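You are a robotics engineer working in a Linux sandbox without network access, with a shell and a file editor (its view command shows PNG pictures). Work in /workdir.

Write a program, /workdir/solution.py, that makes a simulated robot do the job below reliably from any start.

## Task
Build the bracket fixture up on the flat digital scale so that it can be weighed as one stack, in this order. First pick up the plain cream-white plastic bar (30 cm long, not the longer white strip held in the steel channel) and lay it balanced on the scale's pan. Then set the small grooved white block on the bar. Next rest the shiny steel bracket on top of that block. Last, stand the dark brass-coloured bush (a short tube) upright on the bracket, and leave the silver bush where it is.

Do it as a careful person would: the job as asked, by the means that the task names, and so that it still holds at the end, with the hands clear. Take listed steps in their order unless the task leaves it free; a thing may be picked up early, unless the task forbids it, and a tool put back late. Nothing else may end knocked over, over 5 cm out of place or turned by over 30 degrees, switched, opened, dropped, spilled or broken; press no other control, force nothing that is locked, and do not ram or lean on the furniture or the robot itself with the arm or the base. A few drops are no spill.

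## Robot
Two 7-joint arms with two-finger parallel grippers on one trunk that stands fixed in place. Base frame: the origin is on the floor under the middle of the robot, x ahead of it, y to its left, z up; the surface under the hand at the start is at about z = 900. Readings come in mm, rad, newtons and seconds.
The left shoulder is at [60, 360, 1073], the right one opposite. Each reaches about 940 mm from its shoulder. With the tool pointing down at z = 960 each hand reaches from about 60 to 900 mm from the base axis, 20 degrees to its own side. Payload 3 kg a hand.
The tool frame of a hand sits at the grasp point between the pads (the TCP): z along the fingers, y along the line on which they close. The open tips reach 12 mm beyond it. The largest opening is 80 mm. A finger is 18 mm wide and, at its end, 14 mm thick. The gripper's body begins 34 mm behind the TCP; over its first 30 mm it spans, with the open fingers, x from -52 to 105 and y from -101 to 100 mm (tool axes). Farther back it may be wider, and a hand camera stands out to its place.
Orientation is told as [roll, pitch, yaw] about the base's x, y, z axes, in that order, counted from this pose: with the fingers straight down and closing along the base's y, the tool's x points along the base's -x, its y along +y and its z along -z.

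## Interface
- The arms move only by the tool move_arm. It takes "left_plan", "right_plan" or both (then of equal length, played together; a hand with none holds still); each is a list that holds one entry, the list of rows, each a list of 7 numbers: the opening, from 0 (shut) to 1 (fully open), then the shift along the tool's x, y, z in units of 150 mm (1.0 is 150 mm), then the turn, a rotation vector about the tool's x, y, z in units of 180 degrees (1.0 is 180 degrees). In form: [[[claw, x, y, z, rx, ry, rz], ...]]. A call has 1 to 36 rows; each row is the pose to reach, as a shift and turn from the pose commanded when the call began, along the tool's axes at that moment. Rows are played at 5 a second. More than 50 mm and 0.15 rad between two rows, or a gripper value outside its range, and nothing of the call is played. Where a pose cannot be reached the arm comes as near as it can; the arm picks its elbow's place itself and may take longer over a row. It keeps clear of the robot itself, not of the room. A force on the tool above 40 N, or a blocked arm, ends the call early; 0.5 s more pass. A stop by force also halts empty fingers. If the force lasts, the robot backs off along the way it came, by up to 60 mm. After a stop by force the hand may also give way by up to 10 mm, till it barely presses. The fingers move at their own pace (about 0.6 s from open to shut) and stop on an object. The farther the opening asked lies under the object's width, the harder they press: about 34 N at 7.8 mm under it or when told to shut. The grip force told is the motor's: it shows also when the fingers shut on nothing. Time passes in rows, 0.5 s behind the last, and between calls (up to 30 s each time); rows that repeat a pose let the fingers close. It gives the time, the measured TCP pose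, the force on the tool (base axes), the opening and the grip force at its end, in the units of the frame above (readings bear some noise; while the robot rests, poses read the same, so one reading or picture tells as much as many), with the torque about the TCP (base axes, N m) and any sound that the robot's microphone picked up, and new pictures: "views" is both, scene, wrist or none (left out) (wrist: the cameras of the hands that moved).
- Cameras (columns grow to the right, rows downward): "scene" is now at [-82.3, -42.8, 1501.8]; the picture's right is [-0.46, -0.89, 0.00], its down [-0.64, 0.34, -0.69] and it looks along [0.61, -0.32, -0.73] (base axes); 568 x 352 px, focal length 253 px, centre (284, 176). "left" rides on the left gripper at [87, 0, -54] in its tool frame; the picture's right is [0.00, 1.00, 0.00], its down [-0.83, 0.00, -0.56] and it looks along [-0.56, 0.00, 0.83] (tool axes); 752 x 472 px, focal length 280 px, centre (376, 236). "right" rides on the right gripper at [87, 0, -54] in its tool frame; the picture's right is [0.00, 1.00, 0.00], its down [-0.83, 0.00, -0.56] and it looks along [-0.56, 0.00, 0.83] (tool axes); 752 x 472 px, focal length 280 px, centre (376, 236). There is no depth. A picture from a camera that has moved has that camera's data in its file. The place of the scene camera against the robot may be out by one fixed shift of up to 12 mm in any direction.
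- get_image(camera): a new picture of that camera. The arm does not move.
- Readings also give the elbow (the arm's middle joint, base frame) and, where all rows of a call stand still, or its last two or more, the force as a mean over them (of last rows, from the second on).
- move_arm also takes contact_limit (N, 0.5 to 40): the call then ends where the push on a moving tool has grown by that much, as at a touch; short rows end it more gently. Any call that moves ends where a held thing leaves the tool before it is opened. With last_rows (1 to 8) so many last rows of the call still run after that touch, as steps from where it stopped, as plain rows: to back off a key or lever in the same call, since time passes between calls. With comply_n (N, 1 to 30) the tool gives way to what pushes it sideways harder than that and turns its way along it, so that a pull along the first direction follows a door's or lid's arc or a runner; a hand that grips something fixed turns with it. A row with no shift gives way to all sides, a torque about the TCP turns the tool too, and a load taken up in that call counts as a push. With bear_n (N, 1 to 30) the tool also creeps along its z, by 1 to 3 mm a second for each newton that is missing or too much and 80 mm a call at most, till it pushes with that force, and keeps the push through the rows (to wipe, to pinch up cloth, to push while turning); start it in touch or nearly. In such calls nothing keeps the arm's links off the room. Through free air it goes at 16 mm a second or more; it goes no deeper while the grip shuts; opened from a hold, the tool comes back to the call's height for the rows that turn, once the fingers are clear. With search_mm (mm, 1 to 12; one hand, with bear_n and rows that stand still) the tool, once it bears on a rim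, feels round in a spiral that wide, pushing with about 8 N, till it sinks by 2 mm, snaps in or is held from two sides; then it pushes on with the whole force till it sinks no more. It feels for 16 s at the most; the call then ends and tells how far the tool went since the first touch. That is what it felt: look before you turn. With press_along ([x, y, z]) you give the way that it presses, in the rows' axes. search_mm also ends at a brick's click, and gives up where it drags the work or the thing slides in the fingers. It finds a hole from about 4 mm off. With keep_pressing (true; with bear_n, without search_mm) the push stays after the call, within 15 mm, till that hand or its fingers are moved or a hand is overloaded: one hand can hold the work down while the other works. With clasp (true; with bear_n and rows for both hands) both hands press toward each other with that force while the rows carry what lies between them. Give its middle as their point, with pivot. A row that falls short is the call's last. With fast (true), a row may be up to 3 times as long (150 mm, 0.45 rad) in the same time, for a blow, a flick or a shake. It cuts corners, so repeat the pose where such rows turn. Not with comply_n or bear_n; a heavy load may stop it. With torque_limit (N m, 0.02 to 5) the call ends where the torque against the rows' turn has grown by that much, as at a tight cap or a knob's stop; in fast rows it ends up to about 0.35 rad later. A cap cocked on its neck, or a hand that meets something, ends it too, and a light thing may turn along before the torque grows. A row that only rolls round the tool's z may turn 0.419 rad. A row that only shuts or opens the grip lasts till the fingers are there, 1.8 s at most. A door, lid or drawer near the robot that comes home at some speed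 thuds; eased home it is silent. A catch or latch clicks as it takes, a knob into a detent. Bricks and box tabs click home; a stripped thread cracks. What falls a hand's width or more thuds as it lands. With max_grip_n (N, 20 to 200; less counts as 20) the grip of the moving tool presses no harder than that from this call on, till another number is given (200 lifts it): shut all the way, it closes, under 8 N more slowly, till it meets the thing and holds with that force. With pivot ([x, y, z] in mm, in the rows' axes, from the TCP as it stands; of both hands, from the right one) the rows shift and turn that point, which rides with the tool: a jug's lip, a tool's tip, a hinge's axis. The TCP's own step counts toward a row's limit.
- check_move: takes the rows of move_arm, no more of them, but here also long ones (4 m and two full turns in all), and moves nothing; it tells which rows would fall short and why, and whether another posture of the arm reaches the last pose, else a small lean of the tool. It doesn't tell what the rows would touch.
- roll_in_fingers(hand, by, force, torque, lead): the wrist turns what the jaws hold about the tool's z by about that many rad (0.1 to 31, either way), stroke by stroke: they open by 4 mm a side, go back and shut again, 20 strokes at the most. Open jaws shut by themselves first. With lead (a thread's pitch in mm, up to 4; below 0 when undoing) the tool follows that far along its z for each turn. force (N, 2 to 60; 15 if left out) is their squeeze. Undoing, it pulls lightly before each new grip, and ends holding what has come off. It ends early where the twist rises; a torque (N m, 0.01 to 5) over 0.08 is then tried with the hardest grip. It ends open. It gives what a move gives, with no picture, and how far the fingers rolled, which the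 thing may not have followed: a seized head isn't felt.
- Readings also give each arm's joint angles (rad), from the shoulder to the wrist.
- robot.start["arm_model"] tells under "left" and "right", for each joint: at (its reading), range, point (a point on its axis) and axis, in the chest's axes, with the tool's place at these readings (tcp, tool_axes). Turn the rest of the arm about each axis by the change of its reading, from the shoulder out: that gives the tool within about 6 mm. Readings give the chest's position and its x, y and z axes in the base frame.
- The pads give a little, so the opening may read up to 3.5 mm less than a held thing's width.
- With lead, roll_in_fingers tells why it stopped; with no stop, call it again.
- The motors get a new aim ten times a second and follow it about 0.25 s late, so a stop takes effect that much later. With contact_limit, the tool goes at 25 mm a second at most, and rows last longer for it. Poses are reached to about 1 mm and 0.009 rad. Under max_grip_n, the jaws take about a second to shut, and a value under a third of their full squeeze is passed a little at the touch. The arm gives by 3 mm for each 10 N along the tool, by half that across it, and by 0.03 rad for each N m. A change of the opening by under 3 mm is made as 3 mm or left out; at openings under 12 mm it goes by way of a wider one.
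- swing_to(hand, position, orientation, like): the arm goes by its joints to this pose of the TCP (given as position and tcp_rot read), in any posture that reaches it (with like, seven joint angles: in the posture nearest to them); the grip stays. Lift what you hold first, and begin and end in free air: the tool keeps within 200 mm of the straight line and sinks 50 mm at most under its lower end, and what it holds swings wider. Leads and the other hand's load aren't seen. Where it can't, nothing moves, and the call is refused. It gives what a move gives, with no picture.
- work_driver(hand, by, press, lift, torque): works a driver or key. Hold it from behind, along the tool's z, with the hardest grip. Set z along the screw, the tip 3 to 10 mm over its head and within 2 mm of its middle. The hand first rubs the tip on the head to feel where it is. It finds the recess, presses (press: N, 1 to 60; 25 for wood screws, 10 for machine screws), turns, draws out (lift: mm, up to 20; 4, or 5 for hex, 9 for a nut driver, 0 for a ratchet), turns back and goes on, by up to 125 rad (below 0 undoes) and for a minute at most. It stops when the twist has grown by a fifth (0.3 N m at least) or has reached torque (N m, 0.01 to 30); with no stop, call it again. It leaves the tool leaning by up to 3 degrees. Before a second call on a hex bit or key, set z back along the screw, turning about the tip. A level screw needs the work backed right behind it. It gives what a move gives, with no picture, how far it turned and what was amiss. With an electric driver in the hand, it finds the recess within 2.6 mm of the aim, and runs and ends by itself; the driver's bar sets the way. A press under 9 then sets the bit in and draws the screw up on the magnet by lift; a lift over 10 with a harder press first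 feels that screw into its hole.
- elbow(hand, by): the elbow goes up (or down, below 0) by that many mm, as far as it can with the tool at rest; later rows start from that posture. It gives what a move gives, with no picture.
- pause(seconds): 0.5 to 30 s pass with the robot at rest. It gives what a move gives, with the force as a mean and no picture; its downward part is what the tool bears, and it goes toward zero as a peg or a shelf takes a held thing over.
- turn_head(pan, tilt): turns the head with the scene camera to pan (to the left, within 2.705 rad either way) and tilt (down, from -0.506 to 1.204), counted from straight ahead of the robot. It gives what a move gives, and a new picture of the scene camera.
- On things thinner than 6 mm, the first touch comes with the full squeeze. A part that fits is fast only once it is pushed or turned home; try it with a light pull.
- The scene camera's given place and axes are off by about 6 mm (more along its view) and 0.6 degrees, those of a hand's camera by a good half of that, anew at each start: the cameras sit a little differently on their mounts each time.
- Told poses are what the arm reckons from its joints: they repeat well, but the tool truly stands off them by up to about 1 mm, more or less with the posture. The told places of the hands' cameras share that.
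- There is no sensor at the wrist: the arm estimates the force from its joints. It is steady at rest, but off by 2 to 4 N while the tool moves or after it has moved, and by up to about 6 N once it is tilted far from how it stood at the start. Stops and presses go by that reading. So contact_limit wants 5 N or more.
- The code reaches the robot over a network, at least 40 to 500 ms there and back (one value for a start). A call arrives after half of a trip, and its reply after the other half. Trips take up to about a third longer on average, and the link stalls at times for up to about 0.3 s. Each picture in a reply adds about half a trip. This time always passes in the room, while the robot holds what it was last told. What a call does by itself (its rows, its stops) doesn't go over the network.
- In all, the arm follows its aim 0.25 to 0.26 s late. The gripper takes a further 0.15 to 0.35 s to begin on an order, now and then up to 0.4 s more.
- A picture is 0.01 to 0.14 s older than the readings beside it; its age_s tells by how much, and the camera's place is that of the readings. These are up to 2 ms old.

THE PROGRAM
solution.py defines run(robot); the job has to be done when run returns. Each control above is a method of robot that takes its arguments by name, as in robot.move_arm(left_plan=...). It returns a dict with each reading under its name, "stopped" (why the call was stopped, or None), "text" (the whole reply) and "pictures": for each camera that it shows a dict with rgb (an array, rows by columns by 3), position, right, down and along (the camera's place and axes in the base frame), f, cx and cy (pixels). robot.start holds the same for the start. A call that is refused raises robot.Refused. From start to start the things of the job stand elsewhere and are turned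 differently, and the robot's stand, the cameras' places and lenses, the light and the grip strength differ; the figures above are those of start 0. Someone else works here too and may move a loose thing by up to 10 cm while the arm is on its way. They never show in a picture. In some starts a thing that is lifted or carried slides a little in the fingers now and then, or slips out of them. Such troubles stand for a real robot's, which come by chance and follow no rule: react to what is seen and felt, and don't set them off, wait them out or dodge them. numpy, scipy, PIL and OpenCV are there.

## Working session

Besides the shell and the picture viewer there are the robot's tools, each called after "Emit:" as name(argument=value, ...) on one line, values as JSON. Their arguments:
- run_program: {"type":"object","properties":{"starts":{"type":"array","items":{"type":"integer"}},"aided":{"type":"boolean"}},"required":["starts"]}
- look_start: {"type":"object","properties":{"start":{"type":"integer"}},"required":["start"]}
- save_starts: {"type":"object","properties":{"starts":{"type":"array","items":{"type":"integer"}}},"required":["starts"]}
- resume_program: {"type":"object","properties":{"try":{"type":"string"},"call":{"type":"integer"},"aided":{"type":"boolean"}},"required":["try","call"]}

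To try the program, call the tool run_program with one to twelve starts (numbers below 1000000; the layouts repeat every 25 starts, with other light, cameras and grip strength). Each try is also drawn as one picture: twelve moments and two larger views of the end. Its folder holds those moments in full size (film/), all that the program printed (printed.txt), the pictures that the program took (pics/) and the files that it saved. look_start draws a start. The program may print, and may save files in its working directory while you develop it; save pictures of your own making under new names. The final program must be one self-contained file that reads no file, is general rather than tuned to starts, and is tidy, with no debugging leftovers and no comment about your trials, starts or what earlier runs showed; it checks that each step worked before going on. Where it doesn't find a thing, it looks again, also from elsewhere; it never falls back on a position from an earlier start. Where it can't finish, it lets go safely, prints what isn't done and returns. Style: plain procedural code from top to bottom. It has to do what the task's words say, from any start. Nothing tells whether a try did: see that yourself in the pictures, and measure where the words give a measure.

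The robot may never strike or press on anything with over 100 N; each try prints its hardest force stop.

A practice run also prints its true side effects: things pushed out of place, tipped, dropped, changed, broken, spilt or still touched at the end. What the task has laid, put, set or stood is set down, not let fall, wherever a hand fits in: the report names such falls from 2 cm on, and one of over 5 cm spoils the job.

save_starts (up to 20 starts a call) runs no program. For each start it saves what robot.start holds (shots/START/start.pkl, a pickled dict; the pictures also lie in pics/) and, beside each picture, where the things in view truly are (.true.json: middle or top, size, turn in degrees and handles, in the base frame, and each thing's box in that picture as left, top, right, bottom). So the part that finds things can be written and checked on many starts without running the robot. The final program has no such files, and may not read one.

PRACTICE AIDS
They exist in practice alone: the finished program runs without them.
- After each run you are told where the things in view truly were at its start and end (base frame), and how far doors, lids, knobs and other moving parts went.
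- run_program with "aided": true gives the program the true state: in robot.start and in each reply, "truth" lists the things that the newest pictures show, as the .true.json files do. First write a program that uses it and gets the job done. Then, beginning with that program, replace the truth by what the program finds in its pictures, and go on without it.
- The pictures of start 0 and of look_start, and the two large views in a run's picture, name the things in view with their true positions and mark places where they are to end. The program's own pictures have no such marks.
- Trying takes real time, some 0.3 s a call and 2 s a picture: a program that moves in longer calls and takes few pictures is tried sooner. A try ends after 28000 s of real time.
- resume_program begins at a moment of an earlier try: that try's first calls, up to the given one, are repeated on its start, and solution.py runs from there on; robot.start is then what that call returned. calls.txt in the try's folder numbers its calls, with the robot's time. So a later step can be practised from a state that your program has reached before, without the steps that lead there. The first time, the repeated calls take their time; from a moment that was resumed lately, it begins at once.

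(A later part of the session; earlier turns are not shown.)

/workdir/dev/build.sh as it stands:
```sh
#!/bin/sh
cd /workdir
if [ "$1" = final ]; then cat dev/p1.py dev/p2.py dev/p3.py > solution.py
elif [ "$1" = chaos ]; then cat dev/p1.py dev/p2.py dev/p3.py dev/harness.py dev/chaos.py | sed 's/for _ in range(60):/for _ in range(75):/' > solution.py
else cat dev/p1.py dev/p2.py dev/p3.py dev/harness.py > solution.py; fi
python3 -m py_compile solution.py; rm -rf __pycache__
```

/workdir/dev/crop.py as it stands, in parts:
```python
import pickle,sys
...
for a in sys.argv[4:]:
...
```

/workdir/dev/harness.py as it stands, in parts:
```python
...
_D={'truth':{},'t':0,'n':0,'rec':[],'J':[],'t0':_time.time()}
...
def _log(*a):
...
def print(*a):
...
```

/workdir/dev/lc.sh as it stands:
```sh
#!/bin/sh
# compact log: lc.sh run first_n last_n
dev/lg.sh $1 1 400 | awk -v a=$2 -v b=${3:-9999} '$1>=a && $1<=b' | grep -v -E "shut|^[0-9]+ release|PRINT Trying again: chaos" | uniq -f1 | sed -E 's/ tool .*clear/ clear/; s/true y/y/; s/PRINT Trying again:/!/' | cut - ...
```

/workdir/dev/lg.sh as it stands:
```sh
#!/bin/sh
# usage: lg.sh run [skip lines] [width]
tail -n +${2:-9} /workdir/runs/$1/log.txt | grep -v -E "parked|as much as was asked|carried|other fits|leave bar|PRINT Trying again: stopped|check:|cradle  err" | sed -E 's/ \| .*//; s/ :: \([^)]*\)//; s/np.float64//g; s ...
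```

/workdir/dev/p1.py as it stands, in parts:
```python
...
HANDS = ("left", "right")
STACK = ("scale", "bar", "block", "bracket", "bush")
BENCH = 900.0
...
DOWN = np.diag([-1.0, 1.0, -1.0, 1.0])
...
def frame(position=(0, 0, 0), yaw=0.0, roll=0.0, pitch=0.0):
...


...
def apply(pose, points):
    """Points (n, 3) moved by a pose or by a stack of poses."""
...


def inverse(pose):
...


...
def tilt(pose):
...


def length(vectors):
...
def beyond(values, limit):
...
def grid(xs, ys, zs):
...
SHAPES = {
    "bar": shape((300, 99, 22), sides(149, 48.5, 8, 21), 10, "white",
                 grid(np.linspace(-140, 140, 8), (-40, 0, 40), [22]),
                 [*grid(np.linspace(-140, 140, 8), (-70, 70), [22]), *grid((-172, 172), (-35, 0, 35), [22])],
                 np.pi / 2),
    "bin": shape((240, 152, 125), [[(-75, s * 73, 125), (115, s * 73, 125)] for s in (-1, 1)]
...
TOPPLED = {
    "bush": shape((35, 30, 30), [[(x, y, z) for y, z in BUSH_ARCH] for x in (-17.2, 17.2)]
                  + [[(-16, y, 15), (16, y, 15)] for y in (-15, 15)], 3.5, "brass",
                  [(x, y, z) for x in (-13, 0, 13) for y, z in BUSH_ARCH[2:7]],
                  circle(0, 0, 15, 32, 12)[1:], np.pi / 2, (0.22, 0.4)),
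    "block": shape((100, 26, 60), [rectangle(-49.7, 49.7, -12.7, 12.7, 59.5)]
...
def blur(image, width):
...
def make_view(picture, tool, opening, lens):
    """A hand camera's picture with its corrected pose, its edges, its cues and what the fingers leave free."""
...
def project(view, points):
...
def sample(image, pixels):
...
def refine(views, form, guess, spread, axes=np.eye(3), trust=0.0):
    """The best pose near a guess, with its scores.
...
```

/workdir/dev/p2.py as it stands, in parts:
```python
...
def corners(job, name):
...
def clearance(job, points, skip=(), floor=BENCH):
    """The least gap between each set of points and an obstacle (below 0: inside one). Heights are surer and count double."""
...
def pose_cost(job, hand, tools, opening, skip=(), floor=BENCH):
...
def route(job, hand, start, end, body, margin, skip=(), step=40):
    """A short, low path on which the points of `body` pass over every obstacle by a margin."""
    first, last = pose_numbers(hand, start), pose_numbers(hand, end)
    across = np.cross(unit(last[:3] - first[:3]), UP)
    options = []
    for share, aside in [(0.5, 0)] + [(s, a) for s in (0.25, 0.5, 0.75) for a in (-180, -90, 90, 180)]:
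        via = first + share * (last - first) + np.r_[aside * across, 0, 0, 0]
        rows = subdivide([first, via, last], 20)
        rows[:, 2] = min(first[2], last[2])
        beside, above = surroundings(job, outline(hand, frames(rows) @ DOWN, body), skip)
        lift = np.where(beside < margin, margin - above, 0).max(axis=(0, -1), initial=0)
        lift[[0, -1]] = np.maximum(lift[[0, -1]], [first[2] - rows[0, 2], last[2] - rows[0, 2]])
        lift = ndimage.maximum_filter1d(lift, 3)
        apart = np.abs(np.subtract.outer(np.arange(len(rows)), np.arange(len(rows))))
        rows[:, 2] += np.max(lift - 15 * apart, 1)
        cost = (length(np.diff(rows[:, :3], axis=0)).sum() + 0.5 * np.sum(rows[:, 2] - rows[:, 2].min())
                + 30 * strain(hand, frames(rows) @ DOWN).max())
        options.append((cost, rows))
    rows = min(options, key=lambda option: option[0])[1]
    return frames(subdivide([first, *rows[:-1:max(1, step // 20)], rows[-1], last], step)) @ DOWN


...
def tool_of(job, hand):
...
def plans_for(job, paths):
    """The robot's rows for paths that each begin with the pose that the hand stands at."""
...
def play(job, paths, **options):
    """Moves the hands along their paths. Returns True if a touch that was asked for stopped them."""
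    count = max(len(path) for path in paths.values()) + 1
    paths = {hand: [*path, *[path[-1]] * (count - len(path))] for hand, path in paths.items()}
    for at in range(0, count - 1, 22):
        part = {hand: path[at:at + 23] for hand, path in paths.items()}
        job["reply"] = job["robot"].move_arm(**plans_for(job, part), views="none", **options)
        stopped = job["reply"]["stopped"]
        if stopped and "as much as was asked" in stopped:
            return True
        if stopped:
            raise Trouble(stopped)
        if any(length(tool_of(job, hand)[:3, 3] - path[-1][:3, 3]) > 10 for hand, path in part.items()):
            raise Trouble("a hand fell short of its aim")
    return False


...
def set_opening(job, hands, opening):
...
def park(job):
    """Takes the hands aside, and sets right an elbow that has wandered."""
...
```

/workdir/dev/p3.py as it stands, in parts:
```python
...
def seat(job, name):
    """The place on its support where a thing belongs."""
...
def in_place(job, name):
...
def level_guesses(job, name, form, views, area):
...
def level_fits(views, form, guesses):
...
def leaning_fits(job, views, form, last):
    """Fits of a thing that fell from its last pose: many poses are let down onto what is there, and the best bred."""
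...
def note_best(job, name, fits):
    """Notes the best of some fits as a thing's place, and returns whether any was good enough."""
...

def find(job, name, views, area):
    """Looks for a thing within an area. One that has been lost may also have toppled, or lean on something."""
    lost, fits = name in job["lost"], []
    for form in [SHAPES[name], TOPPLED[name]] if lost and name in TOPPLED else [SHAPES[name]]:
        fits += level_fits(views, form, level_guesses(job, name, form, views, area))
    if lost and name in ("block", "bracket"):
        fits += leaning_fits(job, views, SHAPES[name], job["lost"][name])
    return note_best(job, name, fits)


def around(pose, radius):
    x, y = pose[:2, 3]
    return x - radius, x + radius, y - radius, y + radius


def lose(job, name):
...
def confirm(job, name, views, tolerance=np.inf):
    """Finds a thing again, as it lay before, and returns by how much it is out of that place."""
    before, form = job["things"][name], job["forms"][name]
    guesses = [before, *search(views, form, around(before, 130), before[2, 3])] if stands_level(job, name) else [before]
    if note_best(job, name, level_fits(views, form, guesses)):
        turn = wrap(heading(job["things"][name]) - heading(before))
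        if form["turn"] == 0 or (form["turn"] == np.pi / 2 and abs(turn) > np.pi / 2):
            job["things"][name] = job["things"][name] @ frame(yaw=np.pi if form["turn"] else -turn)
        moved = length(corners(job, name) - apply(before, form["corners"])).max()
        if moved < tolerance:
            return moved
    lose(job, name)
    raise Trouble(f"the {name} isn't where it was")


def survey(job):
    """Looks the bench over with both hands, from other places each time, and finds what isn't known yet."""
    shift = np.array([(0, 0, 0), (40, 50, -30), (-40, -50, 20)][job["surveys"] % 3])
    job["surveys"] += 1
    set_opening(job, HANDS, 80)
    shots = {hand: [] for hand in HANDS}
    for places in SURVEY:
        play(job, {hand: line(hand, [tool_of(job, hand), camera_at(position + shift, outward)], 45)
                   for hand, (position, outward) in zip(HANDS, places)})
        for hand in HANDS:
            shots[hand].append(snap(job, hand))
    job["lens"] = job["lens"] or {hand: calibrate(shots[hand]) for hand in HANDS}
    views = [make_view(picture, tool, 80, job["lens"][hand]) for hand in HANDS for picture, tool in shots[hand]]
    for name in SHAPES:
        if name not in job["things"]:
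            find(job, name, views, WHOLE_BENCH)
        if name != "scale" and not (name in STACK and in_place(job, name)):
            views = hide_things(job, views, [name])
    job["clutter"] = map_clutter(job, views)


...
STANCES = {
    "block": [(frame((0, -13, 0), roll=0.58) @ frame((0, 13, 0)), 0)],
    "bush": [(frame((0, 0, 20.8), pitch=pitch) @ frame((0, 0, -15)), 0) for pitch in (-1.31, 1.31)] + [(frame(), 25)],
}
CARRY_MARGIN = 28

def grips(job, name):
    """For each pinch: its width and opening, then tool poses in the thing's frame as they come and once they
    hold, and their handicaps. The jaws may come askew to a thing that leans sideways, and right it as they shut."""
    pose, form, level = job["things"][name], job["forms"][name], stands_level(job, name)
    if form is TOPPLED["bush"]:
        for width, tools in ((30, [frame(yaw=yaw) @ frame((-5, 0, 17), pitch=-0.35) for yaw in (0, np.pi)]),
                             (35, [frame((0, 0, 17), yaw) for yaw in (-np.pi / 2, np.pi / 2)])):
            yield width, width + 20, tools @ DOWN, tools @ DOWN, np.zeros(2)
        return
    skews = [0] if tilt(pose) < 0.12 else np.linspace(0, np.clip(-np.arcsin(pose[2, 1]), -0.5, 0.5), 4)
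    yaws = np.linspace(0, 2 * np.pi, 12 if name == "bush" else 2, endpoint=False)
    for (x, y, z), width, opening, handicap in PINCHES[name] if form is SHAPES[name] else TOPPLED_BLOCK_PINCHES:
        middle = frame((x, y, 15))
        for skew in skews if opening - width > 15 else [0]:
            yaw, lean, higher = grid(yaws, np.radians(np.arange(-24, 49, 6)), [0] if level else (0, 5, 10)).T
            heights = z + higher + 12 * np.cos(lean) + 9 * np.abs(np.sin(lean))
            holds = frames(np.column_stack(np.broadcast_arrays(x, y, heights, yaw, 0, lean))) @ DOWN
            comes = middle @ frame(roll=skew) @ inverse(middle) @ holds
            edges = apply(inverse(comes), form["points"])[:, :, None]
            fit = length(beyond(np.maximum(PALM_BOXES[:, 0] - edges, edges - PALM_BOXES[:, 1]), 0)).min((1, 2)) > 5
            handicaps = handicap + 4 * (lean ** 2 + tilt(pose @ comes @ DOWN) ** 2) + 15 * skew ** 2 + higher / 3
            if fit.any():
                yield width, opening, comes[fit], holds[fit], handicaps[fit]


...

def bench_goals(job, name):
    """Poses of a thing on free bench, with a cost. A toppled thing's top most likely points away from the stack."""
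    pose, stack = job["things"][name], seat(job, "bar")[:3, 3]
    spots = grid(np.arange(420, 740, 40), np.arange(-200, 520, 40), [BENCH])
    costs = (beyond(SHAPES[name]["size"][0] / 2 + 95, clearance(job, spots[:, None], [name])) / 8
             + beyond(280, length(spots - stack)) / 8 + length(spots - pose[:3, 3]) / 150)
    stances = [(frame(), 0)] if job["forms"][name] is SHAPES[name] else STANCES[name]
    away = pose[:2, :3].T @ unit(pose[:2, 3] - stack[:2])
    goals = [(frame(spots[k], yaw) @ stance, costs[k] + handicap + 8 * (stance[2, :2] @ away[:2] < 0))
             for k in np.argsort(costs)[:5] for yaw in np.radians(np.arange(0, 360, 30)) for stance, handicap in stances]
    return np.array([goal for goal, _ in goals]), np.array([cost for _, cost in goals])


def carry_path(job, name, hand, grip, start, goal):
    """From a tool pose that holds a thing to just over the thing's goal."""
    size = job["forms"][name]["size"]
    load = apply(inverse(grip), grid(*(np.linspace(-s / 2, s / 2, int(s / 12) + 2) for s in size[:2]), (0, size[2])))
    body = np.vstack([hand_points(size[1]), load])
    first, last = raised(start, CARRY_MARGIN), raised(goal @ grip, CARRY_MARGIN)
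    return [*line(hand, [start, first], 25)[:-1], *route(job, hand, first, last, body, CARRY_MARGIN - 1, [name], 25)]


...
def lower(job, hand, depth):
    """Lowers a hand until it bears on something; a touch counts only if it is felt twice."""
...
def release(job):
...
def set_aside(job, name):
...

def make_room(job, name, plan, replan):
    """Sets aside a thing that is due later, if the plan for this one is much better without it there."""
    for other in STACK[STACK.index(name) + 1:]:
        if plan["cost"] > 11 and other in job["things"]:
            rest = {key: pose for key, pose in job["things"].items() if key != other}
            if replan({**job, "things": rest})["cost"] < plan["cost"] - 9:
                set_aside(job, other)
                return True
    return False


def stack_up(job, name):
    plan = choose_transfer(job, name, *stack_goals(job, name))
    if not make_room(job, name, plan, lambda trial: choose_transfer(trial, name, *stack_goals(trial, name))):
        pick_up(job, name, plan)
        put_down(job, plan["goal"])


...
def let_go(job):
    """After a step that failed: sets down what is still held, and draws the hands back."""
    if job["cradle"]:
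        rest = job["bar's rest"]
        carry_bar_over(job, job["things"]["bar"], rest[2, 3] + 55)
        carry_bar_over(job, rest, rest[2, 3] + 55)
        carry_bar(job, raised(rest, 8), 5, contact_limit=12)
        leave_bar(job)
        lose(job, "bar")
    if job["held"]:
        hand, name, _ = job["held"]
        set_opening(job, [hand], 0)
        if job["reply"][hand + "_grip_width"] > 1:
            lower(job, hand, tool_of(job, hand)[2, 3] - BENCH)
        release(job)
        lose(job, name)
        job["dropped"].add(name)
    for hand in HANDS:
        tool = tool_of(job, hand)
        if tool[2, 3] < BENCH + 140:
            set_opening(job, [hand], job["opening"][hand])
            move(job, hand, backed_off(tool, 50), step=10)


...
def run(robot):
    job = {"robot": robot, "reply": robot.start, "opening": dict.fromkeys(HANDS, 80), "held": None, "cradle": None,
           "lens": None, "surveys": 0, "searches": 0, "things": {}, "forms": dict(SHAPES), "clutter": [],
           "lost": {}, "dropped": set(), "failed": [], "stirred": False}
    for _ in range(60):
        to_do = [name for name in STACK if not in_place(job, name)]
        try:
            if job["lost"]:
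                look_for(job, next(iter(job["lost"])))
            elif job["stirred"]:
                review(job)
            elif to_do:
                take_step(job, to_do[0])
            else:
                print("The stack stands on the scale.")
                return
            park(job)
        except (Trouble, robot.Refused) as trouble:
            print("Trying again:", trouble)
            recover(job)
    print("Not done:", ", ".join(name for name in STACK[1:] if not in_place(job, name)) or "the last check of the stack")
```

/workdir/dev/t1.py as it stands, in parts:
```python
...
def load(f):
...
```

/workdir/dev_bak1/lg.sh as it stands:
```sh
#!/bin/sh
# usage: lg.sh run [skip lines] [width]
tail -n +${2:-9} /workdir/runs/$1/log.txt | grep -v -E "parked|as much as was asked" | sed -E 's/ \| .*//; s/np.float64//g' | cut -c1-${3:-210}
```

```bash
cd /workdir && dev/lc.sh 019_start124 0 82 | grep -E "block|move" | cut -c1-150; dev/lc.sh 019_start100 0 135 | grep -E "block|bush|move" | cut -c1-130 | head -24; dev/lc.sh 019_start102 16 70 | cut -c1-130 | tail -22
```

```text
16 find block True (495,414,900 y37 t0) 0.42/0.91
43 transfer block left cost 0 grip [ 0. 0. 15.] lean 0 skew 0 clear 91
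45 find block True (494,412,900 y36 t0) 0.51/0.77
47 ! the hand met something on its way to the block
63 transfer block left cost 1 grip [ 0. 0. 16.] lean 6 skew 0 clear 85
66 find block True (469,364,900 y38 t0) 0.56/0.77
66 ! the block isn't where it was
77 find block True (468,364,900 y38 t0) 0.53/0.91
79 transfer block left cost 2 grip [ 0. 0. 17.] lean 12 skew 0 clear 33
81 find block True (467,362,900 y38 t0) 0.46/0.77
16 find block True (871,41,900 y18 t0) 0.47/0.94
16 find bush True (863,-84,900 y-0 t0) 0.63/-0.01
16 find silver bush True (691,13,900 y-0 t0) 0.63/0.63
49 transfer block left cost 10 grip [-34. 0. 18.] lean 24 skew 0 clear 15
52 find block True (815,114,900 y17 t0) 0.42/0.77
52 ! the block isn't where it was
63 find block True (816,114,900 y16 t0) 0.47/0.91
67 transfer block left cost 2 grip [ 0. 0. 17.] lean 18 skew 0 clear 77
70 find block True (814,114,900 y16 t0) 0.57/0.77
76 hold block w 60 change (-0,0,-0 y-0 t1) nominal fit 0.28/0.14
90 find block True (484,-65,940 y60 t0) 0.49/0.47
117 transfer bush right cost 5 grip [ 0. 0. 28.] lean 24 skew 0 clear 27
120 find bush False ('true', None) 0.55/0.09
120 ! the bush isn't where it was
131 find bush True (862,-83,900 y-0 t0) 0.56/0.45
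16 find bar True (409,-298,1025 y-90 t0) 0.63/0.86
16 find bin True (417,-298,900 y-0 t0) 0.56/0.72
16 find scale True (420,145,900 y-0 t0) 0.54/0.91
16 find block True (617,392,900 y68 t0) 0.50/0.94
16 find bush True (435,-3,900 y-0 t0) 0.45/0.78
16 find silver bush True (640,233,900 y-0 t0) 0.68/0.66
16 find bracket True (591,-67,900 y-28 t0) 0.37/0.94
20 bar goal (454,153,918 y112 t0) [0, 1] 30 pan (438,145,918 y-0 t0)
23 bar goal (438,145,918 y60 t0) [0, 0] 23 pan (438,145,918 y-0 t0)
25 bar goal (454,153,918 y112 t0) [0, 0] 21 pan (438,145,918 y-0 t0)
26 transfer bracket right cost 0 grip [16. 0. 20.] lean 0 skew 0 clear 62
29 find bracket True (591,-65,900 y-28 t0) 0.43/0.77
34 hold bracket w 64 change (-0,2,1 y-2 t1) nominal fit 0.30/0.60
48 find bracket True (659,-81,900 y-31 t0) 0.47/0.91
52 bar goal (454,153,918 y112 t0) [0, 1] 21 pan (438,145,918 y-0 t0)
57 bar goal (454,153,918 y112 t0) [0, 0] 21 pan (438,145,918 y-0 t0)
58 bar goal (438,145,918 y90 t0) [0, 0] 0 pan (438,145,918 y-0 t0)
59 transfer bush left cost 3 grip [ 0. 0. 25.] lean 0 skew 0 clear 24
61 find bush True (435,-4,900 y-0 t0) 0.52/0.74
67 hold bush w 28 change (0,0,0 y0 t2) nominal fit 0.40/0.58
```

```bash
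cd /workdir && python3 dev/crop.py bush 70 2.5 019_start100:120,126,128,130,137,138,139,140 && dev/lc.sh 019_start100 131 150 | cut -c1-130
```

```text
131 find bush True (862,-83,900 y-0 t0) 0.56/0.45
139 transfer bush right cost 8 grip [ 0. 0. 28.] lean 36 skew 0 clear 37
142 find bush True (859,-82,900 y-0 t0) 0.46/0.77
148 hold bush w 28 change (0,-0,-0 y-0 t1) nominal fit 0.38/0.61
```

View /workdir/pics/a.png

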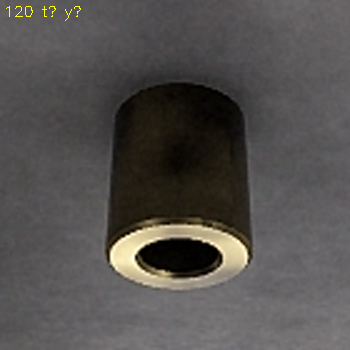

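```bash
cd /workdir && cat > dev/t12.py <<'EOF'
import pickle,sys,glob
for f in ('p1','p2','p3'): exec(open(f'dev/{f}.py').read())
np.set_printoptions(suppress=True,precision=2,linewidth=200)
rows=[]
for run in sorted(glob.glob('runs/01[2789]_start*')):
    try: R=pickle.load(open(run+'/rec.pkl','rb'))
    except Exception: continue
    lens=R[-1]['lens']
    for i,r in enumerate(R):
        th=R[max(i,8)]['things']
        if r['held'] or r['cradle'] or 'bush' not in th or r['forms']['bush']: continue
        if i>=8 and i%2: 
            if not(run.endswith('100') and r['n']==120): continue
        v=make_view(r['pic'],r['tool'],r['width'],lens[r['hand']])
        tint=blur(v['rgb'],1.0)/(v['rgb'].mean(2)[...,None]+0.15)
        for name in ('bush','silver bush'):
            if name not in th: continue
            px=project(v,apply(th[name][None],SHAPES[name]['marks'][:12]))
            if sample(v['free'],px).min()<1: continue
            p,e,c=refine([v],{**SHAPES[name],'cue':None},th[name],(2,2,0,0,0,0))
            if e<0.35: continue
            px=project(v,apply(p[None],SHAPES[name]['marks'][:12]))
            t=sample(tint,px)[0]; l=sample(v['rgb'],px)[0].mean()
            rows.append((name=='bush',np.median(t[:,0]-t[:,2]),np.median(t[:,0]-t[:,1]),l,sample(v['brass'],px).mean(),length(v['camera'][:3,3]-p[:3,3]),int(run.split('start')[1]),r['n']))
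rows=np.array(rows); np.save('dev/tints.npy',rows)
for b in (1,0):
    A=rows[rows[:,0]==b]; print(b,len(A))
    for k,n in ((1,'r-b'),(2,'r-g'),(3,'light'),(4,'brass')): print(' ',n,np.percentile(A[:,k],[0,1,5,25,50,75,95,99,100]))
A=rows[rows[:,0]==1]; print(A[np.argsort(A[:,4])[:14],1:])
EOF
time python3 dev/t12.py
```

```text
Traceback (most recent call last):
  File "/workdir/dev/t12.py", line 11, in <module>
    if r['held'] or r['cradle'] or 'bush' not in th or r['forms']['bush']: continue
                                                       ~^^^^^^^^^
KeyError: 'forms'

real	0m0.409s
user	0m0.539s
sys	0m0.059s
```

```bash
cd /workdir && sed -i "s/r\['forms'\]\['bush'\]/r.get('forms',{}).get('bush')/" dev/t12.py && time python3 dev/t12.py
```

```text
1 379
  r-b [0.1  0.13 0.16 0.26 0.34 0.4  0.43 0.45 0.48]
  r-g [-0.06 -0.02  0.01  0.05  0.08  0.1   0.12  0.13  0.14]
  light [0.27 0.29 0.38 0.78 1.33 1.73 2.12 2.24 2.4 ]
  brass [0.05 0.08 0.2  0.71 0.97 1.   1.   1.   1.  ]
0 635
  r-b [-0.11 -0.08 -0.04 -0.    0.04  0.08  0.11  0.13  0.15]
  r-g [-0.1  -0.09 -0.05 -0.03 -0.01  0.01  0.03  0.04  0.05]
  light [0.86 1.03 1.41 1.95 2.27 2.45 2.7  2.81 2.91]
  brass [0.   0.   0.   0.   0.   0.   0.   0.08 0.14]
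[[  0.12  -0.02   2.4    0.05 691.83  12.   165.  ]
 [  0.13   0.01   1.91   0.06 576.04  12.   288.  ]
 [  0.13   0.01   1.99   0.06 575.24  12.   149.  ]
 [  0.14   0.01   1.96   0.06 576.41  12.    98.  ]
 [  0.13   0.01   1.94   0.08 575.71  12.    42.  ]
 [  0.13  -0.06   2.15   0.08 479.15  12.     7.  ]
 [  0.13   0.01   1.99   0.08 575.22  12.   236.  ]
 [  0.14   0.01   2.04   0.11 584.14  12.    62.  ]
 [  0.11  -0.02   1.99   0.14 414.09  13.    95.  ]
 [  0.16   0.01   1.86   0.14 541.13 100.     7.  ]
 [  0.15   0.02   1.89   0.14 549.26  11.   111.  ]
 [  0.15   0.02   1.92   0.15 547.78  11.   179.  ]
 [  0.16   0.02   1.84   0.16 533.81  12.   257.  ]
 [  0.13  -0.01   2.01   0.16 641.47   8.    12.  ]]
real	1m49.268s
user	1m47.003s
sys	0m2.020s
```

```bash
cd /workdir && python3 - <<'EOF'
s=open('dev/p3.py').read()
def rep(old,new,cnt=1):
    global s
    assert s.count(old)==cnt,(old,s.count(old))
    s=s.replace(old,new)
def between(a,b,new):
    global s
    i=s.index(a); j=s.index(b,i)
    s=s[:i]+new+s[j:]

between('def find(job','def around','''def point_to_top(job, last, last_form):
    """Points a toppled bush's x at the end that was its top: it topples top first, and keeps its way once it lies."""
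    way = (corners(job, "bush") - apply(last, last_form["corners"])).mean(0) / 32
    if last_form is TOPPLED["bush"]:
        way += 3 * last[:3, 0]
    if way @ job["things"]["bush"][:3, 0] < 0:
        job["things"]["bush"] = job["things"]["bush"] @ frame(yaw=np.pi)


def find(job, name, views, area):
    """Looks for a thing within an area. One that has been lost may also have toppled, or lean on something."""
    last, last_form, fits = job["lost"].get(name), job["forms"][name], []
    for form in [SHAPES[name], TOPPLED[name]] if name in job["lost"] and name in TOPPLED else [SHAPES[name]]:
        fits += level_fits(views, form, level_guesses(job, name, form, views, area))
    if name in job["lost"] and name in ("block", "bracket"):
        fits += leaning_fits(job, views, SHAPES[name], last)
    found = note_best(job, name, fits)
    if found and job["forms"][name] is TOPPLED["bush"]:
        point_to_top(job, last, last_form)
    return found


''')
rep('''    """Finds a thing again, as it lay before, and returns by how much it is out of that place."""
''','''    """Finds a thing again, as it lay before, and returns by how much it is out of that place.

    A clear outline at the old place makes up for a colour that glare has washed out.
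    """
''')
rep('''    if note_best(job, name, level_fits(views, form, guesses)):
''','''    (pose, edge, cue, _), *elsewhere = level_fits(views, form, guesses)
    if note_best(job, name, [(pose, edge, max(cue, edge - 0.25), form), *elsewhere]):
''')
rep('''    "bush": [(frame((0, 0, 20.8), pitch=pitch) @ frame((0, 0, -15)), 0) for pitch in (-1.31, 1.31)] + [(frame(), 25)],
}
''','''    "bush": [(frame((0, 0, 20.8), pitch=-1.31) @ frame((0, 0, -15)), 0), (frame(), 25)],
}
UPENDING_GRIP = frame(yaw=np.pi) @ frame((-5, 0, 17), pitch=-0.35) @ DOWN
''')
between('''        for width, tools in ((30,''','''        return
    skews''','''        for width, tool in (30, UPENDING_GRIP), (35, frame((0, 0, 17), np.pi / 2) @ DOWN):
            tools = np.array([tool, frame(yaw=np.pi) @ tool])
            yield width, width + 20, tools, tools, np.zeros(2)
''')
between('def bench_goals','def carry_path','''def bench_goals(job, name):
    """Poses of a thing on free bench, with a cost: a bush that is laid down again must lie well for upending."""
    spots = grid(np.arange(420, 740, 40), np.arange(-200, 520, 40), [BENCH])
    costs = (beyond(SHAPES[name]["size"][0] / 2 + 95, clearance(job, spots[:, None], [name])) / 8
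             + beyond(280, length(spots - seat(job, "bar")[:3, 3])) / 8
             + length(spots - job["things"][name][:3, 3]) / 150)
    stances = [(frame(), 0)] if job["forms"][name] is SHAPES[name] else STANCES[name]
    choices = [(frame(spots[k], yaw) @ stance, costs[k] + handicap) for k in np.argsort(costs)[:5]
               for yaw in np.radians(np.arange(0, 360, 30)) for stance, handicap in stances]
    goals, costs = (np.array(column) for column in zip(*choices))
    if job["forms"][name] is TOPPLED["bush"]:
        later = np.min([pose_cost(job, hand, goals @ UPENDING_GRIP, 50, [name]) for hand in HANDS], 0)
        costs += later * (tilt(goals) < 0.1)
    return goals, costs


''')
between('def make_room','def stack_up','''def make_room(job, name, plan, replan):
    """Sets aside a thing that is due later, if the plan for this one is much better without it there."""
    gains = {}
    for other in STACK[STACK.index(name) + 1:]:
        if plan["cost"] > 11 and other in job["things"]:
            rest = {key: pose for key, pose in job["things"].items() if key != other}
            gains[other] = plan["cost"] - replan({**job, "things": rest})["cost"]
    if max(gains.values(), default=0) < 9:
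        return False
    set_aside(job, max(gains, key=gains.get))
    return True


''')
between('''    if job["held"]:
        hand, name, _ = job["held"]
        set_opening''','''    for hand in HANDS:
        tool = tool_of(job, hand)
        if tool[2, 3] < BENCH + 140''','''    if job["held"]:
        hand, name, grip = job["held"]
        trail = np.array(job["trail"][hand])
        stop = np.argmin(length(trail[:, :3, 3] - tool_of(job, hand)[:3, 3]))
        set_opening(job, [hand], 0)
        slipped = job["reply"][hand + "_grip_width"] < 1
        if not slipped:
            lower(job, hand, tool_of(job, hand)[2, 3] - BENCH)
        release(job)
        if slipped:
            job["things"][name] = trail[max(0, stop - 2)] @ inverse(grip)
        lose(job, name)
        job["dropped"].add(name)
''')
rep('"lost": {}, "dropped": set(), "failed": [], "stirred": False}','"lost": {}, "dropped": set(), "failed": [], "trail": {}, "stirred": False}')
open('dev/p3.py','w').write(s)
s=open('dev/p2.py').read()
rep('''        job["reply"] = job["robot"].move_arm(**plans_for(job, part), views="none", **options)
''','''        job["trail"].update(part)
        job["reply"] = job["robot"].move_arm(**plans_for(job, part), views="none", **options)
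''')
rep('np.max(lift - 15 * apart, 1)','np.max(lift - 25 * apart, 1)')
open('dev/p2.py','w').write(s)
EOF
dev/build.sh; cat dev/pre.sh; grep -n "" runs/019_start122/calls.txt | sed -n '108,120p' | cut -c1-100
```

```text
#!/bin/sh
# after build.sh: pre.sh x y  -> preloads the scale's place for resumed tests
cat >> /workdir/solution.py <<F

_sv=survey
def survey(job):
    job['things'].setdefault('scale',frame(($1,$2,900))); _sv(job)
F
108:108 246.3 s get_image
109:109 254.0 s move_arm
110:110 254.6 s check_move
111:111 259.9 s move_arm
112:112 261.3 s move_arm
113:113 261.4 s get_image
114:114 262.7 s move_arm
115:115 265.9 s move_arm
116:116 267.7 s move_arm
117:117 269.6 s move_arm
118:118 270.9 s move_arm
119:119 272.5 s move_arm
120:120 274.7 s move_arm
```

```bash
cd /workdir && grep -h -A3 "transfer bracket" runs/01[2789]_start*/log.txt | grep -E "shut" | awk '{print $NF}' | sort -n | uniq -c | head -12 | tr '\n' ';'; cat > dev/stress.py <<'EOF'

# ==== STRESS (dev only): takes the top things off again and restacks them, to meet more natural slips
_ST={'left':7,'noisy':False}; _SR=np.random.default_rng()
_rv=review; _bg=bench_goals
def bench_goals(job,name):
    if not _ST['noisy']: return _bg(job,name)
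    spots=grid(np.arange(400,860,20),np.arange(-300,520,20),[BENCH])
    d=length(spots-seat(job,'bar')[:3,3])
    ok=(clearance(job,spots[:,None],[name])>SHAPES[name]['size'][0]/2+45)&(d>170)&(d<420)
    S=spots[_SR.permutation(np.nonzero(ok)[0])[:4]]
    G=np.array([frame(p,y) for p in S for y in np.radians(np.arange(0,360,30))])
    return G,np.zeros(len(G))
def review(job):
    _rv(job)
    if all(in_place(job,n) for n in STACK) and _ST['left']>0:
        _ST['left']-=1; _ST['noisy']=True; park(job)
        _log('PRINT','cycle, bush tilt',_D['truth']['brass bush']['tilt'])
        try: set_aside(job,'bush')
        finally: _ST['noisy']=False
_pt=point_to_top
def point_to_top(job,last,last_form):
    _pt(job,last,last_form)
    _log('PRINT','top',np.round(job['things']['bush'][:2,0],1),'disp',np.round((corners(job,'bush')-apply(last,last_form['corners'])).mean(0)),'ax',np.round(last[:2,0],1) if last_form is TOPPLED['bush'] else '')
_pr=print
def print(*a):
    _pr(*a)
EOF
cat > dev/build.sh <<'EOF'
#!/bin/sh
cd /workdir
if [ "$1" = final ]; then cat dev/p1.py dev/p2.py dev/p3.py > solution.py
elif [ -n "$1" ]; then cat dev/p1.py dev/p2.py dev/p3.py dev/harness.py dev/$1.py | sed 's/for _ in range(60):/for _ in range(110):/' > solution.py
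else cat dev/p1.py dev/p2.py dev/p3.py dev/harness.py > solution.py; fi
python3 -m py_compile solution.py; rm -rf __pycache__
EOF
dev/build.sh stress
```

```text
      1 2.7;      3 2.8;      8 2.9;      1 3.0;      1 63.2;      1 63.4;      1 63.5;      4 63.6;      6 63.8;     13 64.0;      2 64.1;      5 64.2;
```

Emit:
run_program(starts=[109,122,6,18,17,7], aided=true)

```text
start 109: the program ran to its end; ended at 1807 s after 685 calls; force stops 0; side effects: bush tipped; picture: runs/020_start109/film.png
truly, at the start (base frame, mm): white bar middle [410.0, -350.0, 1036.0], turned -90.0 degrees; parts scale pan top [517.0, -20.0, 918.0], turned -90.0 degrees; white nest block middle [547.0, 333.0, 913.0], turned -9.0 degrees; steel bracket middle [906.0, -77.0, 917.0], turned -121.0 degrees; brass bush middle [661.0, -201.0, 917.0], turned 24.0 degrees; parts bin middle [420.0, -350.0, 962.0], turned -90.0 degrees; parts scale middle [499.0, -20.0, 909.0], turned -90.0 degrees; parts scale tare button middle [413.0, -75.0, 919.0], slid to -0.0 (shut 0.0, open 2.0); nut middle [858.0, -305.0, 918.0], turned -90.0 degrees; steel bush middle [719.0, 70.0, 917.0], turned -90.0 degrees; nut middle [858.0, -349.0, 918.0], turned -50.0 degrees
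truly, at the end (base frame, mm): white bar middle [518.0, -10.0, 929.0], turned -67.0 degrees; parts scale pan top [517.0, -20.0, 918.0], turned -90.0 degrees; white nest block middle [518.0, -10.0, 953.0], turned -67.0 degrees; steel bracket middle [517.0, -15.0, 983.0], turned -119.0 degrees; brass bush middle [512.0, -22.0, 986.0], turned -140.0 degrees; parts bin middle [420.0, -350.0, 962.0], turned -90.0 degrees; blue reset button middle [645.0, -605.0, 977.0], slid to -0.0 (shut 0.0, open 4.0); green push button middle [645.0, -653.0, 977.0], slid to -0.0 (shut 0.0, open 4.0); sponge middle [600.0, 670.0, 916.0]
truly, parts that move: parts scale tare button slides from 0 (shut) to 2 (open) mm: -0 at the start, -0 to -0 on the way, -0 at the end; blue reset button slides from 0 (shut) to 4 (open) mm: -0 at the start, -0 to -0 on the way, -0 at the end; green push button slides from 0 (shut) to 4 (open) mm: -0 at the start, -0 to -0 on the way, -0 at the end; yellow weld button slides from 0 (shut) to 4 (open) mm: -0 at the start, -0 to -0 on the way, -0 at the end; white teach button slides from 0 (shut) to 4 (open) mm: -0 at the start, -0 to -0 on the way, -0 at the end; red emergency stop button slides from 0 (shut) to 8 (open) mm: 0 at the start, 0 to 0 on the way, 0 at the end; press ram slides from 0 (shut) to 62 (open) mm: -0 at the start, -0 to -0 on the way, -0 at the end; press lever turns from 0 (shut) to 115 (open) degrees: -0 at the start, -0 to -0 on the way, -0 at the end
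The stack stands on the scale.

start 122: the program ran to its end; ended at 1266 s after 605 calls; force stops 0; side effects: none; picture: runs/020_start122/film.png
truly, at the start (base frame, mm): white bar middle [460.0, -250.0, 1036.0], turned -90.0 degrees; parts scale pan top [488.0, 117.0, 918.0], turned -90.0 degrees; white nest block middle [854.0, 392.0, 913.0], turned -169.0 degrees; steel bracket middle [689.0, -67.0, 917.0], turned 3.0 degrees; brass bush middle [664.0, 27.0, 917.0], turned 179.0 degrees; parts scale middle [470.0, 117.0, 909.0], turned -90.0 degrees; parts scale tare button middle [384.0, 62.0, 919.0], slid to -0.0 (shut 0.0, open 2.0); steel bush middle [690.0, 207.0, 917.0], turned -90.0 degrees; parts bin middle [470.0, -250.0, 962.0], turned -90.0 degrees
truly, at the end (base frame, mm): white bar middle [489.0, 114.0, 929.0], turned -113.0 degrees; white nest block middle [485.0, 112.0, 953.0], turned 157.0 degrees; steel bracket middle [485.0, 112.0, 983.0], turned 21.0 degrees; brass bush middle [496.0, 114.0, 986.0], turned -175.0 degrees; parts bin middle [470.0, -250.0, 962.0], turned -90.0 degrees; blue reset button middle [695.0, -505.0, 977.0], slid to -0.0 (shut 0.0, open 4.0); green push button middle [695.0, -553.0, 977.0], slid to -0.0 (shut 0.0, open 4.0); yellow weld button middle [695.0, -601.0, 977.0], slid to -0.0 (shut 0.0, open 4.0); white teach button middle [695.0, -649.0, 977.0], slid to -0.0 (shut 0.0, open 4.0)
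truly, parts that move: parts scale tare button slides from 0 (shut) to 2 (open) mm: -0 at the start, -0 to -0 on the way, -0 at the end; blue reset button slides from 0 (shut) to 4 (open) mm: -0 at the start, -0 to -0 on the way, -0 at the end; green push button slides from 0 (shut) to 4 (open) mm: -0 at the start, -0 to -0 on the way, -0 at the end; yellow weld button slides from 0 (shut) to 4 (open) mm: -0 at the start, -0 to -0 on the way, -0 at the end; white teach button slides from 0 (shut) to 4 (open) mm: -0 at the start, -0 to -0 on the way, -0 at the end; red main switch turns from 0 (shut) to 90 (open) degrees: 90 at the start, 90 to 90 on the way, 90 at the end; red emergency stop button slides from 0 (shut) to 8 (open) mm: 0 at the start, 0 to 0 on the way, 0 at the end; press ram slides from 0 (shut) to 62 (open) mm: -0 at the start, -0 to -0 on the way, -0 at the end
The stack stands on the scale.

start 6: the program ran to its end; ended at 1442 s after 600 calls; force stops 0; side effects: bush tipped; picture: runs/020_start6/film.png
truly, at the start (base frame, mm): white bar middle [460.0, -300.0, 1036.0], turned -90.0 degrees; parts scale pan top [488.0, -56.0, 918.0], turned -90.0 degrees; white nest block middle [569.0, 279.0, 913.0], turned 6.0 degrees; steel bracket middle [753.0, -174.0, 917.0], turned 135.0 degrees; brass bush middle [537.0, 178.0, 917.0], turned -42.0 degrees; parts bin middle [470.0, -300.0, 962.0], turned -90.0 degrees; blue reset button middle [695.0, -555.0, 977.0], slid to -0.0 (shut 0.0, open 4.0); parts scale tare button middle [384.0, -111.0, 919.0], slid to -0.0 (shut 0.0, open 2.0); parts scale middle [470.0, -56.0, 909.0], turned -90.0 degrees; steel bush middle [690.0, 34.0, 917.0], turned -90.0 degrees; green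 push button middle [695.0, -603.0, 977.0], slid to -0.0 (shut 0.0, open 4.0)
truly, at the end (base frame, mm): white bar middle [481.0, -47.0, 929.0], turned -7.0 degrees; parts scale pan top [488.0, -56.0, 918.0], turned -90.0 degrees; white nest block middle [480.0, -48.0, 953.0], turned -8.0 degrees; steel bracket middle [482.0, -49.0, 983.0], turned 157.0 degrees; brass bush middle [473.0, -44.0, 986.0], turned -46.0 degrees; parts bin middle [470.0, -300.0, 962.0], turned -90.0 degrees; blue reset button middle [695.0, -555.0, 977.0], slid to -0.0 (shut 0.0, open 4.0); green push button middle [695.0, -603.0, 977.0], slid to -0.0 (shut 0.0, open 4.0); yellow weld button middle [695.0, -651.0, 977.0], slid to -0.0 (shut 0.0, open 4.0)
truly, parts that move: blue reset button slides from 0 (shut) to 4 (open) mm: -0 at the start, -0 to -0 on the way, -0 at the end; parts scale tare button slides from 0 (shut) to 2 (open) mm: -0 at the start, -0 to -0 on the way, -0 at the end; green push button slides from 0 (shut) to 4 (open) mm: -0 at the start, -0 to -0 on the way, -0 at the end; yellow weld button slides from 0 (shut) to 4 (open) mm: -0 at the start, -0 to -0 on the way, -0 at the end; white teach button slides from 0 (shut) to 4 (open) mm: -0 at the start, -0 to -0 on the way, -0 at the end; red main switch turns from 0 (shut) to 90 (open) degrees: 90 at the start, 90 to 90 on the way, 90 at the end; red emergency stop button slides from 0 (shut) to 8 (open) mm: 0 at the start, 0 to 0 on the way, 0 at the end; press ram slides from 0 (shut) to 62 (open) mm: -0 at the start, -0 to -0 on the way, -0 at the end
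The stack stands on the scale.

start 18: the program ran to its end; ended at 895 s after 665 calls; force stops 0; side effects: bush tipped; picture: runs/020_start18/film.png
truly, at the start (base frame, mm): white bar middle [460.0, -350.0, 1036.0], turned -90.0 degrees; parts scale pan top [488.0, -154.0, 918.0], turned -90.0 degrees; white nest block middle [762.0, 271.0, 913.0], turned -164.0 degrees; steel bracket middle [826.0, -136.0, 917.0], turned -128.0 degrees; brass bush middle [644.0, -60.0, 917.0], turned 162.0 degrees; parts bin middle [470.0, -350.0, 962.0], turned -90.0 degrees; parts scale tare button middle [384.0, -209.0, 919.0], slid to -0.0 (shut 0.0, open 2.0); parts scale middle [470.0, -154.0, 909.0], turned -90.0 degrees; steel bush middle [690.0, -64.0, 917.0], turned -90.0 degrees
truly, at the end (base frame, mm): white bar middle [480.0, -154.0, 929.0], turned -15.0 degrees; parts scale pan top [488.0, -154.0, 918.0], turned -90.0 degrees; white nest block middle [479.0, -155.0, 953.0], turned 151.0 degrees; steel bracket middle [481.0, -158.0, 983.0], turned 165.0 degrees; brass bush middle [540.0, -47.0, 914.0], turned -125.0 degrees; parts bin middle [470.0, -350.0, 962.0], turned -90.0 degrees; parts scale tare button middle [384.0, -209.0, 919.0], slid to -0.0 (shut 0.0, open 2.0); blue reset button middle [695.0, -605.0, 977.0], slid to -0.0 (shut 0.0, open 4.0); green push button middle [695.0, -653.0, 977.0], slid to -0.0 (shut 0.0, open 4.0)
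truly, parts that move: parts scale tare button slides from 0 (shut) to 2 (open) mm: -0 at the start, -0 to -0 on the way, -0 at the end; blue reset button slides from 0 (shut) to 4 (open) mm: -0 at the start, -0 to -0 on the way, -0 at the end; green push button slides from 0 (shut) to 4 (open) mm: -0 at the start, -0 to -0 on the way, -0 at the end; yellow weld button slides from 0 (shut) to 4 (open) mm: -0 at the start, -0 to -0 on the way, -0 at the end; white teach button slides from 0 (shut) to 4 (open) mm: -0 at the start, -0 to -0 on the way, -0 at the end; red main switch turns from 0 (shut) to 90 (open) degrees: 90 at the start, 90 to 90 on the way, 90 at the end; red emergency stop button slides from 0 (shut) to 8 (open) mm: 0 at the start, 0 to 0 on the way, 0 at the end
Not done: bush

start 17: the program ran to its end; ended at 1389 s after 669 calls; force stops 0; side effects: none; picture: runs/020_start17/film.png
truly, at the start (base frame, mm): white bar middle [410.0, -300.0, 1036.0], turned -90.0 degrees; parts scale pan top [438.0, 84.0, 918.0], turned -90.0 degrees; white nest block middle [501.0, 395.0, 913.0], turned -129.0 degrees; steel bracket middle [635.0, -137.0, 917.0], turned 121.0 degrees; brass bush middle [775.0, 153.0, 917.0], turned 0.0 degrees; parts bin middle [420.0, -300.0, 962.0], turned -90.0 degrees; steel bush middle [640.0, 174.0, 917.0], turned -90.0 degrees; parts scale middle [420.0, 84.0, 909.0], turned -90.0 degrees
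truly, at the end (base frame, mm): white bar middle [436.0, 85.0, 929.0], turned -113.0 degrees; white nest block middle [435.0, 86.0, 953.0], turned -113.0 degrees; steel bracket middle [438.0, 85.0, 983.0], turned 152.0 degrees; brass bush middle [427.0, 88.0, 986.0], turned -52.0 degrees; parts bin middle [420.0, -300.0, 962.0], turned -90.0 degrees; blue reset button middle [645.0, -555.0, 977.0], slid to -0.0 (shut 0.0, open 4.0); green push button middle [645.0, -603.0, 977.0], slid to -0.0 (shut 0.0, open 4.0); sponge middle [600.0, 720.0, 916.0]
truly, parts that move: blue reset button slides from 0 (shut) to 4 (open) mm: -0 at the start, -0 to -0 on the way, -0 at the end; green push button slides from 0 (shut) to 4 (open) mm: -0 at the start, -0 to -0 on the way, -0 at the end; yellow weld button slides from 0 (shut) to 4 (open) mm: -0 at the start, -0 to -0 on the way, -0 at the end; white teach button slides from 0 (shut) to 4 (open) mm: -0 at the start, -0 to -0 on the way, -0 at the end; parts scale tare button slides from 0 (shut) to 2 (open) mm: -0 at the start, -0 to -0 on the way, -0 at the end; press ram slides from 0 (shut) to 62 (open) mm: -0 at the start, -0 to -0 on the way, -0 at the end; red main switch turns from 0 (shut) to 90 (open) degrees: 90 at the start, 90 to 90 on the way, 90 at the end; red emergency stop button slides from 0 (shut) to 8 (open) mm: 0 at the start, 0 to 0 on the way, 0 at the end
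The stack stands on the scale.

start 7: the program ran to its end; ended at 1372 s after 635 calls; force stops 0; side effects: bush tipped; picture: runs/020_start7/film.png
truly, at the start (base frame, mm): white bar middle [460.0, -250.0, 1036.0], turned -90.0 degrees; parts scale pan top [488.0, -50.0, 918.0], turned -90.0 degrees; white nest block middle [779.0, 216.0, 913.0], turned -37.0 degrees; steel bracket middle [705.0, -268.0, 917.0], turned 81.0 degrees; brass bush middle [550.0, 193.0, 917.0], turned 85.0 degrees; parts bin middle [470.0, -250.0, 962.0], turned -90.0 degrees; blue reset button middle [695.0, -505.0, 977.0], slid to -0.0 (shut 0.0, open 4.0); steel bush middle [690.0, 40.0, 917.0], turned -90.0 degrees; parts scale middle [470.0, -50.0, 909.0], turned -90.0 degrees; green push button middle [695.0, -553.0, 977.0], slid to -0.0 (shut 0.0, open 4.0); yellow weld button middle [695.0, -601.0, 977.0], slid to -0.0 (shut 0.0, open 4.0); white teach button middle [695.0, -649.0, 977.0], slid to -0.0 (shut 0.0, open 4.0)
truly, at the end (base frame, mm): white bar middle [482.0, -52.0, 929.0], turned -15.0 degrees; white nest block middle [482.0, -52.0, 953.0], turned -15.0 degrees; steel bracket middle [482.0, -51.0, 983.0], turned 104.0 degrees; brass bush middle [480.0, -42.0, 986.0], turned 52.0 degrees; parts bin middle [470.0, -250.0, 962.0], turned -90.0 degrees; blue reset button middle [695.0, -505.0, 977.0], slid to -0.0 (shut 0.0, open 4.0); green push button middle [695.0, -553.0, 977.0], slid to -0.0 (shut 0.0, open 4.0); yellow weld button middle [695.0, -601.0, 977.0], slid to -0.0 (shut 0.0, open 4.0); white teach button middle [695.0, -649.0, 977.0], slid to -0.0 (shut 0.0, open 4.0)
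truly, parts that move: blue reset button slides from 0 (shut) to 4 (open) mm: -0 at the start, -0 to -0 on the way, -0 at the end; green push button slides from 0 (shut) to 4 (open) mm: -0 at the start, -0 to -0 on the way, -0 at the end; yellow weld button slides from 0 (shut) to 4 (open) mm: -0 at the start, -0 to -0 on the way, -0 at the end; white teach button slides from 0 (shut) to 4 (open) mm: -0 at the start, -0 to -0 on the way, -0 at the end; parts scale tare button slides from 0 (shut) to 2 (open) mm: -0 at the start, -0 to -0 on the way, -0 at the end; red main switch turns from 0 (shut) to 90 (open) degrees: 90 at the start, 90 to 90 on the way, 90 at the end; red emergency stop button slides from 0 (shut) to 8 (open) mm: 0 at the start, 0 to 0 on the way, 0 at the end; press ram slides from 0 (shut) to 62 (open) mm: -0 at the start, -0 to -0 on the way, -0 at the end
The stack stands on the scale.
```

```bash
cd /workdir; for s in 109 122 6 18 17 7; do python3 dev/ev.py 020_start$s | tr '\n' '|' | sed -E 's/\| ?\|/|/g; s/cycle, bush tilt /C/g; s/ ! / /g; s/ y-?[0-9]+ t0\)/)/g' | cut -c1-2200; echo; done
```

```text
== 020_start109|50 SLIP -> block(590,228,900) t0 |105 slid bracket 2 7 1 |126 SLIP -> bush(661,-200,900) t0 |171 C0 |179 SLIP -> bush(512,-20,968) t0 |207 SLIP -> bush(511,-33,968) t0 |256 C0 |310 C0 |317 SLIP -> bush(518,-16,968) t0 |360 C0 |398 SLIP -> bush(688,181,900) t0 |441 C0 |504 C0 |512 SLIP notfound -> bush(294,-47,900) t90 |538 top [-0 1. ] disp [-233. 6. -130.] ax |587 SLIP -> bush(430,235,900) t180 ERR36 |630 C180 |685 The stack stands on the scale.|

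== 020_start122|113 C0 |151 SLIP -> bush(635,-21,900) t0 |194 C0 |201 SLIP -> bush(496,111,968) t0 |228 SLIP -> bush(494,112,968) t0 |276 C0 |314 SLIP -> bush(490,405,900) t0 |343 SLIP -> bush(437,312,900) t0 |387 C0 |441 C0 |449 SLIP -> bush(604,428,900) t0 |500 C0 |554 C0 |561 SLIP -> bush(620,347,900) t0 |605 The stack stands on the scale.|

== 020_start6|117 C0 |125 SLIP -> bush(511,68,900) t90 |136 top [0 0] disp [ 15. 64. -130.] ax |186 SLIP -> bush(569,119,900) t180 |232 C180 |278 SLIP -> bush(735,-180,900) t180 |323 C180 |378 C180 |430 C180 |485 C180 |548 C180 |556 SLIP -> bush(553,64,900) t180 |600 The stack stands on the scale.|

== 020_start18|51 SLIP -> block(722,241,900) t0 |76 the block isn't where it was |151 SLIP -> bush(480,-19,900) t90 |162 top [-0 0] disp [-22. 36. -92.] ax |179 SLIP -> bush(456,4,900) t180 |228 C180 |265 SLIP -> bush(539,-46,900) t90 |276 top [ 0 -0] disp [ 32. -26. -67.] ax |296 the hand met something on its way to the bush |317 the hand met something on its way to the bush |338 the hand met something on its way to the bush |353 no hand can take the bush to its place |357 no hand can take the bush to its place |361 no hand can take the bush to its place |365 no hand can take the bush to its place |369 no hand can take the bush to its place |373 no hand can take the bush to its place |377 no hand can take the bush to its place |381 no hand can take the bush to its place |385 no hand can take the bush to its place |389 no hand can take the bush to its place |393 no hand can take the bush to its place |397 no hand can take the bush to its place |401 no hand can take the bush to its place |405 no hand can take the bush to its place |409 no hand can take the bush to its place |413 no hand can take the bush to its place |417 no hand can take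 the bush to its place |421 no hand can take the bush to its place |425 no hand can take the bush to its place |429 no hand can take the bush to its place |433 no hand can take the bush to its place |437 no hand can take the bush to its place |441 no hand can take the bush to its place |445 no hand can take the bush to its place |449 no hand can take the bush to its place |453 no hand can take the bush to its place |457 no hand can take the bush to its place |461 no hand can take the bush to its place |465 no hand can take the bush to its place |469 no hand can take the bush to its place |473 no hand can take the bush to its place |477 no hand can take the bush to its place |481 no hand can take the bush to its place |485 no hand can take the bush to its place |489 no hand can take the bush to its place |493 no hand can take the bush to its place |497 no hand can take the bush to its place |501 no hand can take the bush to its place |505 no hand can take the bush to its place |509 no hand can take the bush to its place |513 no ha

== 020_start17|96 SLIP -> bush(772,153,900) t0 |143 C0 |201 C0 |241 SLIP -> bush(659,-107,900) t90 |260 top [-0 0] disp [ -7. 11. -30.] ax |325 C0 |381 C0 |421 SLIP -> bush(674,263,900) t0 |452 SLIP -> bush(671,263,900) t0 |506 C0 |562 C0 |618 C0 |626 SLIP -> bush(440,92,968) t0 |669 The stack stands on the scale.|

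== 020_start7|115 C0 |172 C0 |212 SLIP -> bush(595,70,900) t90 |224 top [ 0 -0] disp [ 15. -29. -55.] ax |297 C0 |304 SLIP -> bush(449,120,900) t0 |333 SLIP -> bush(449,119,900) t0 |362 SLIP -> bush(450,120,900) t0 |408 C0 |465 C0 |472 SLIP -> bush(471,103,900) t180 |523 C180 |580 C180 |635 The stack stands on the scale.|
```

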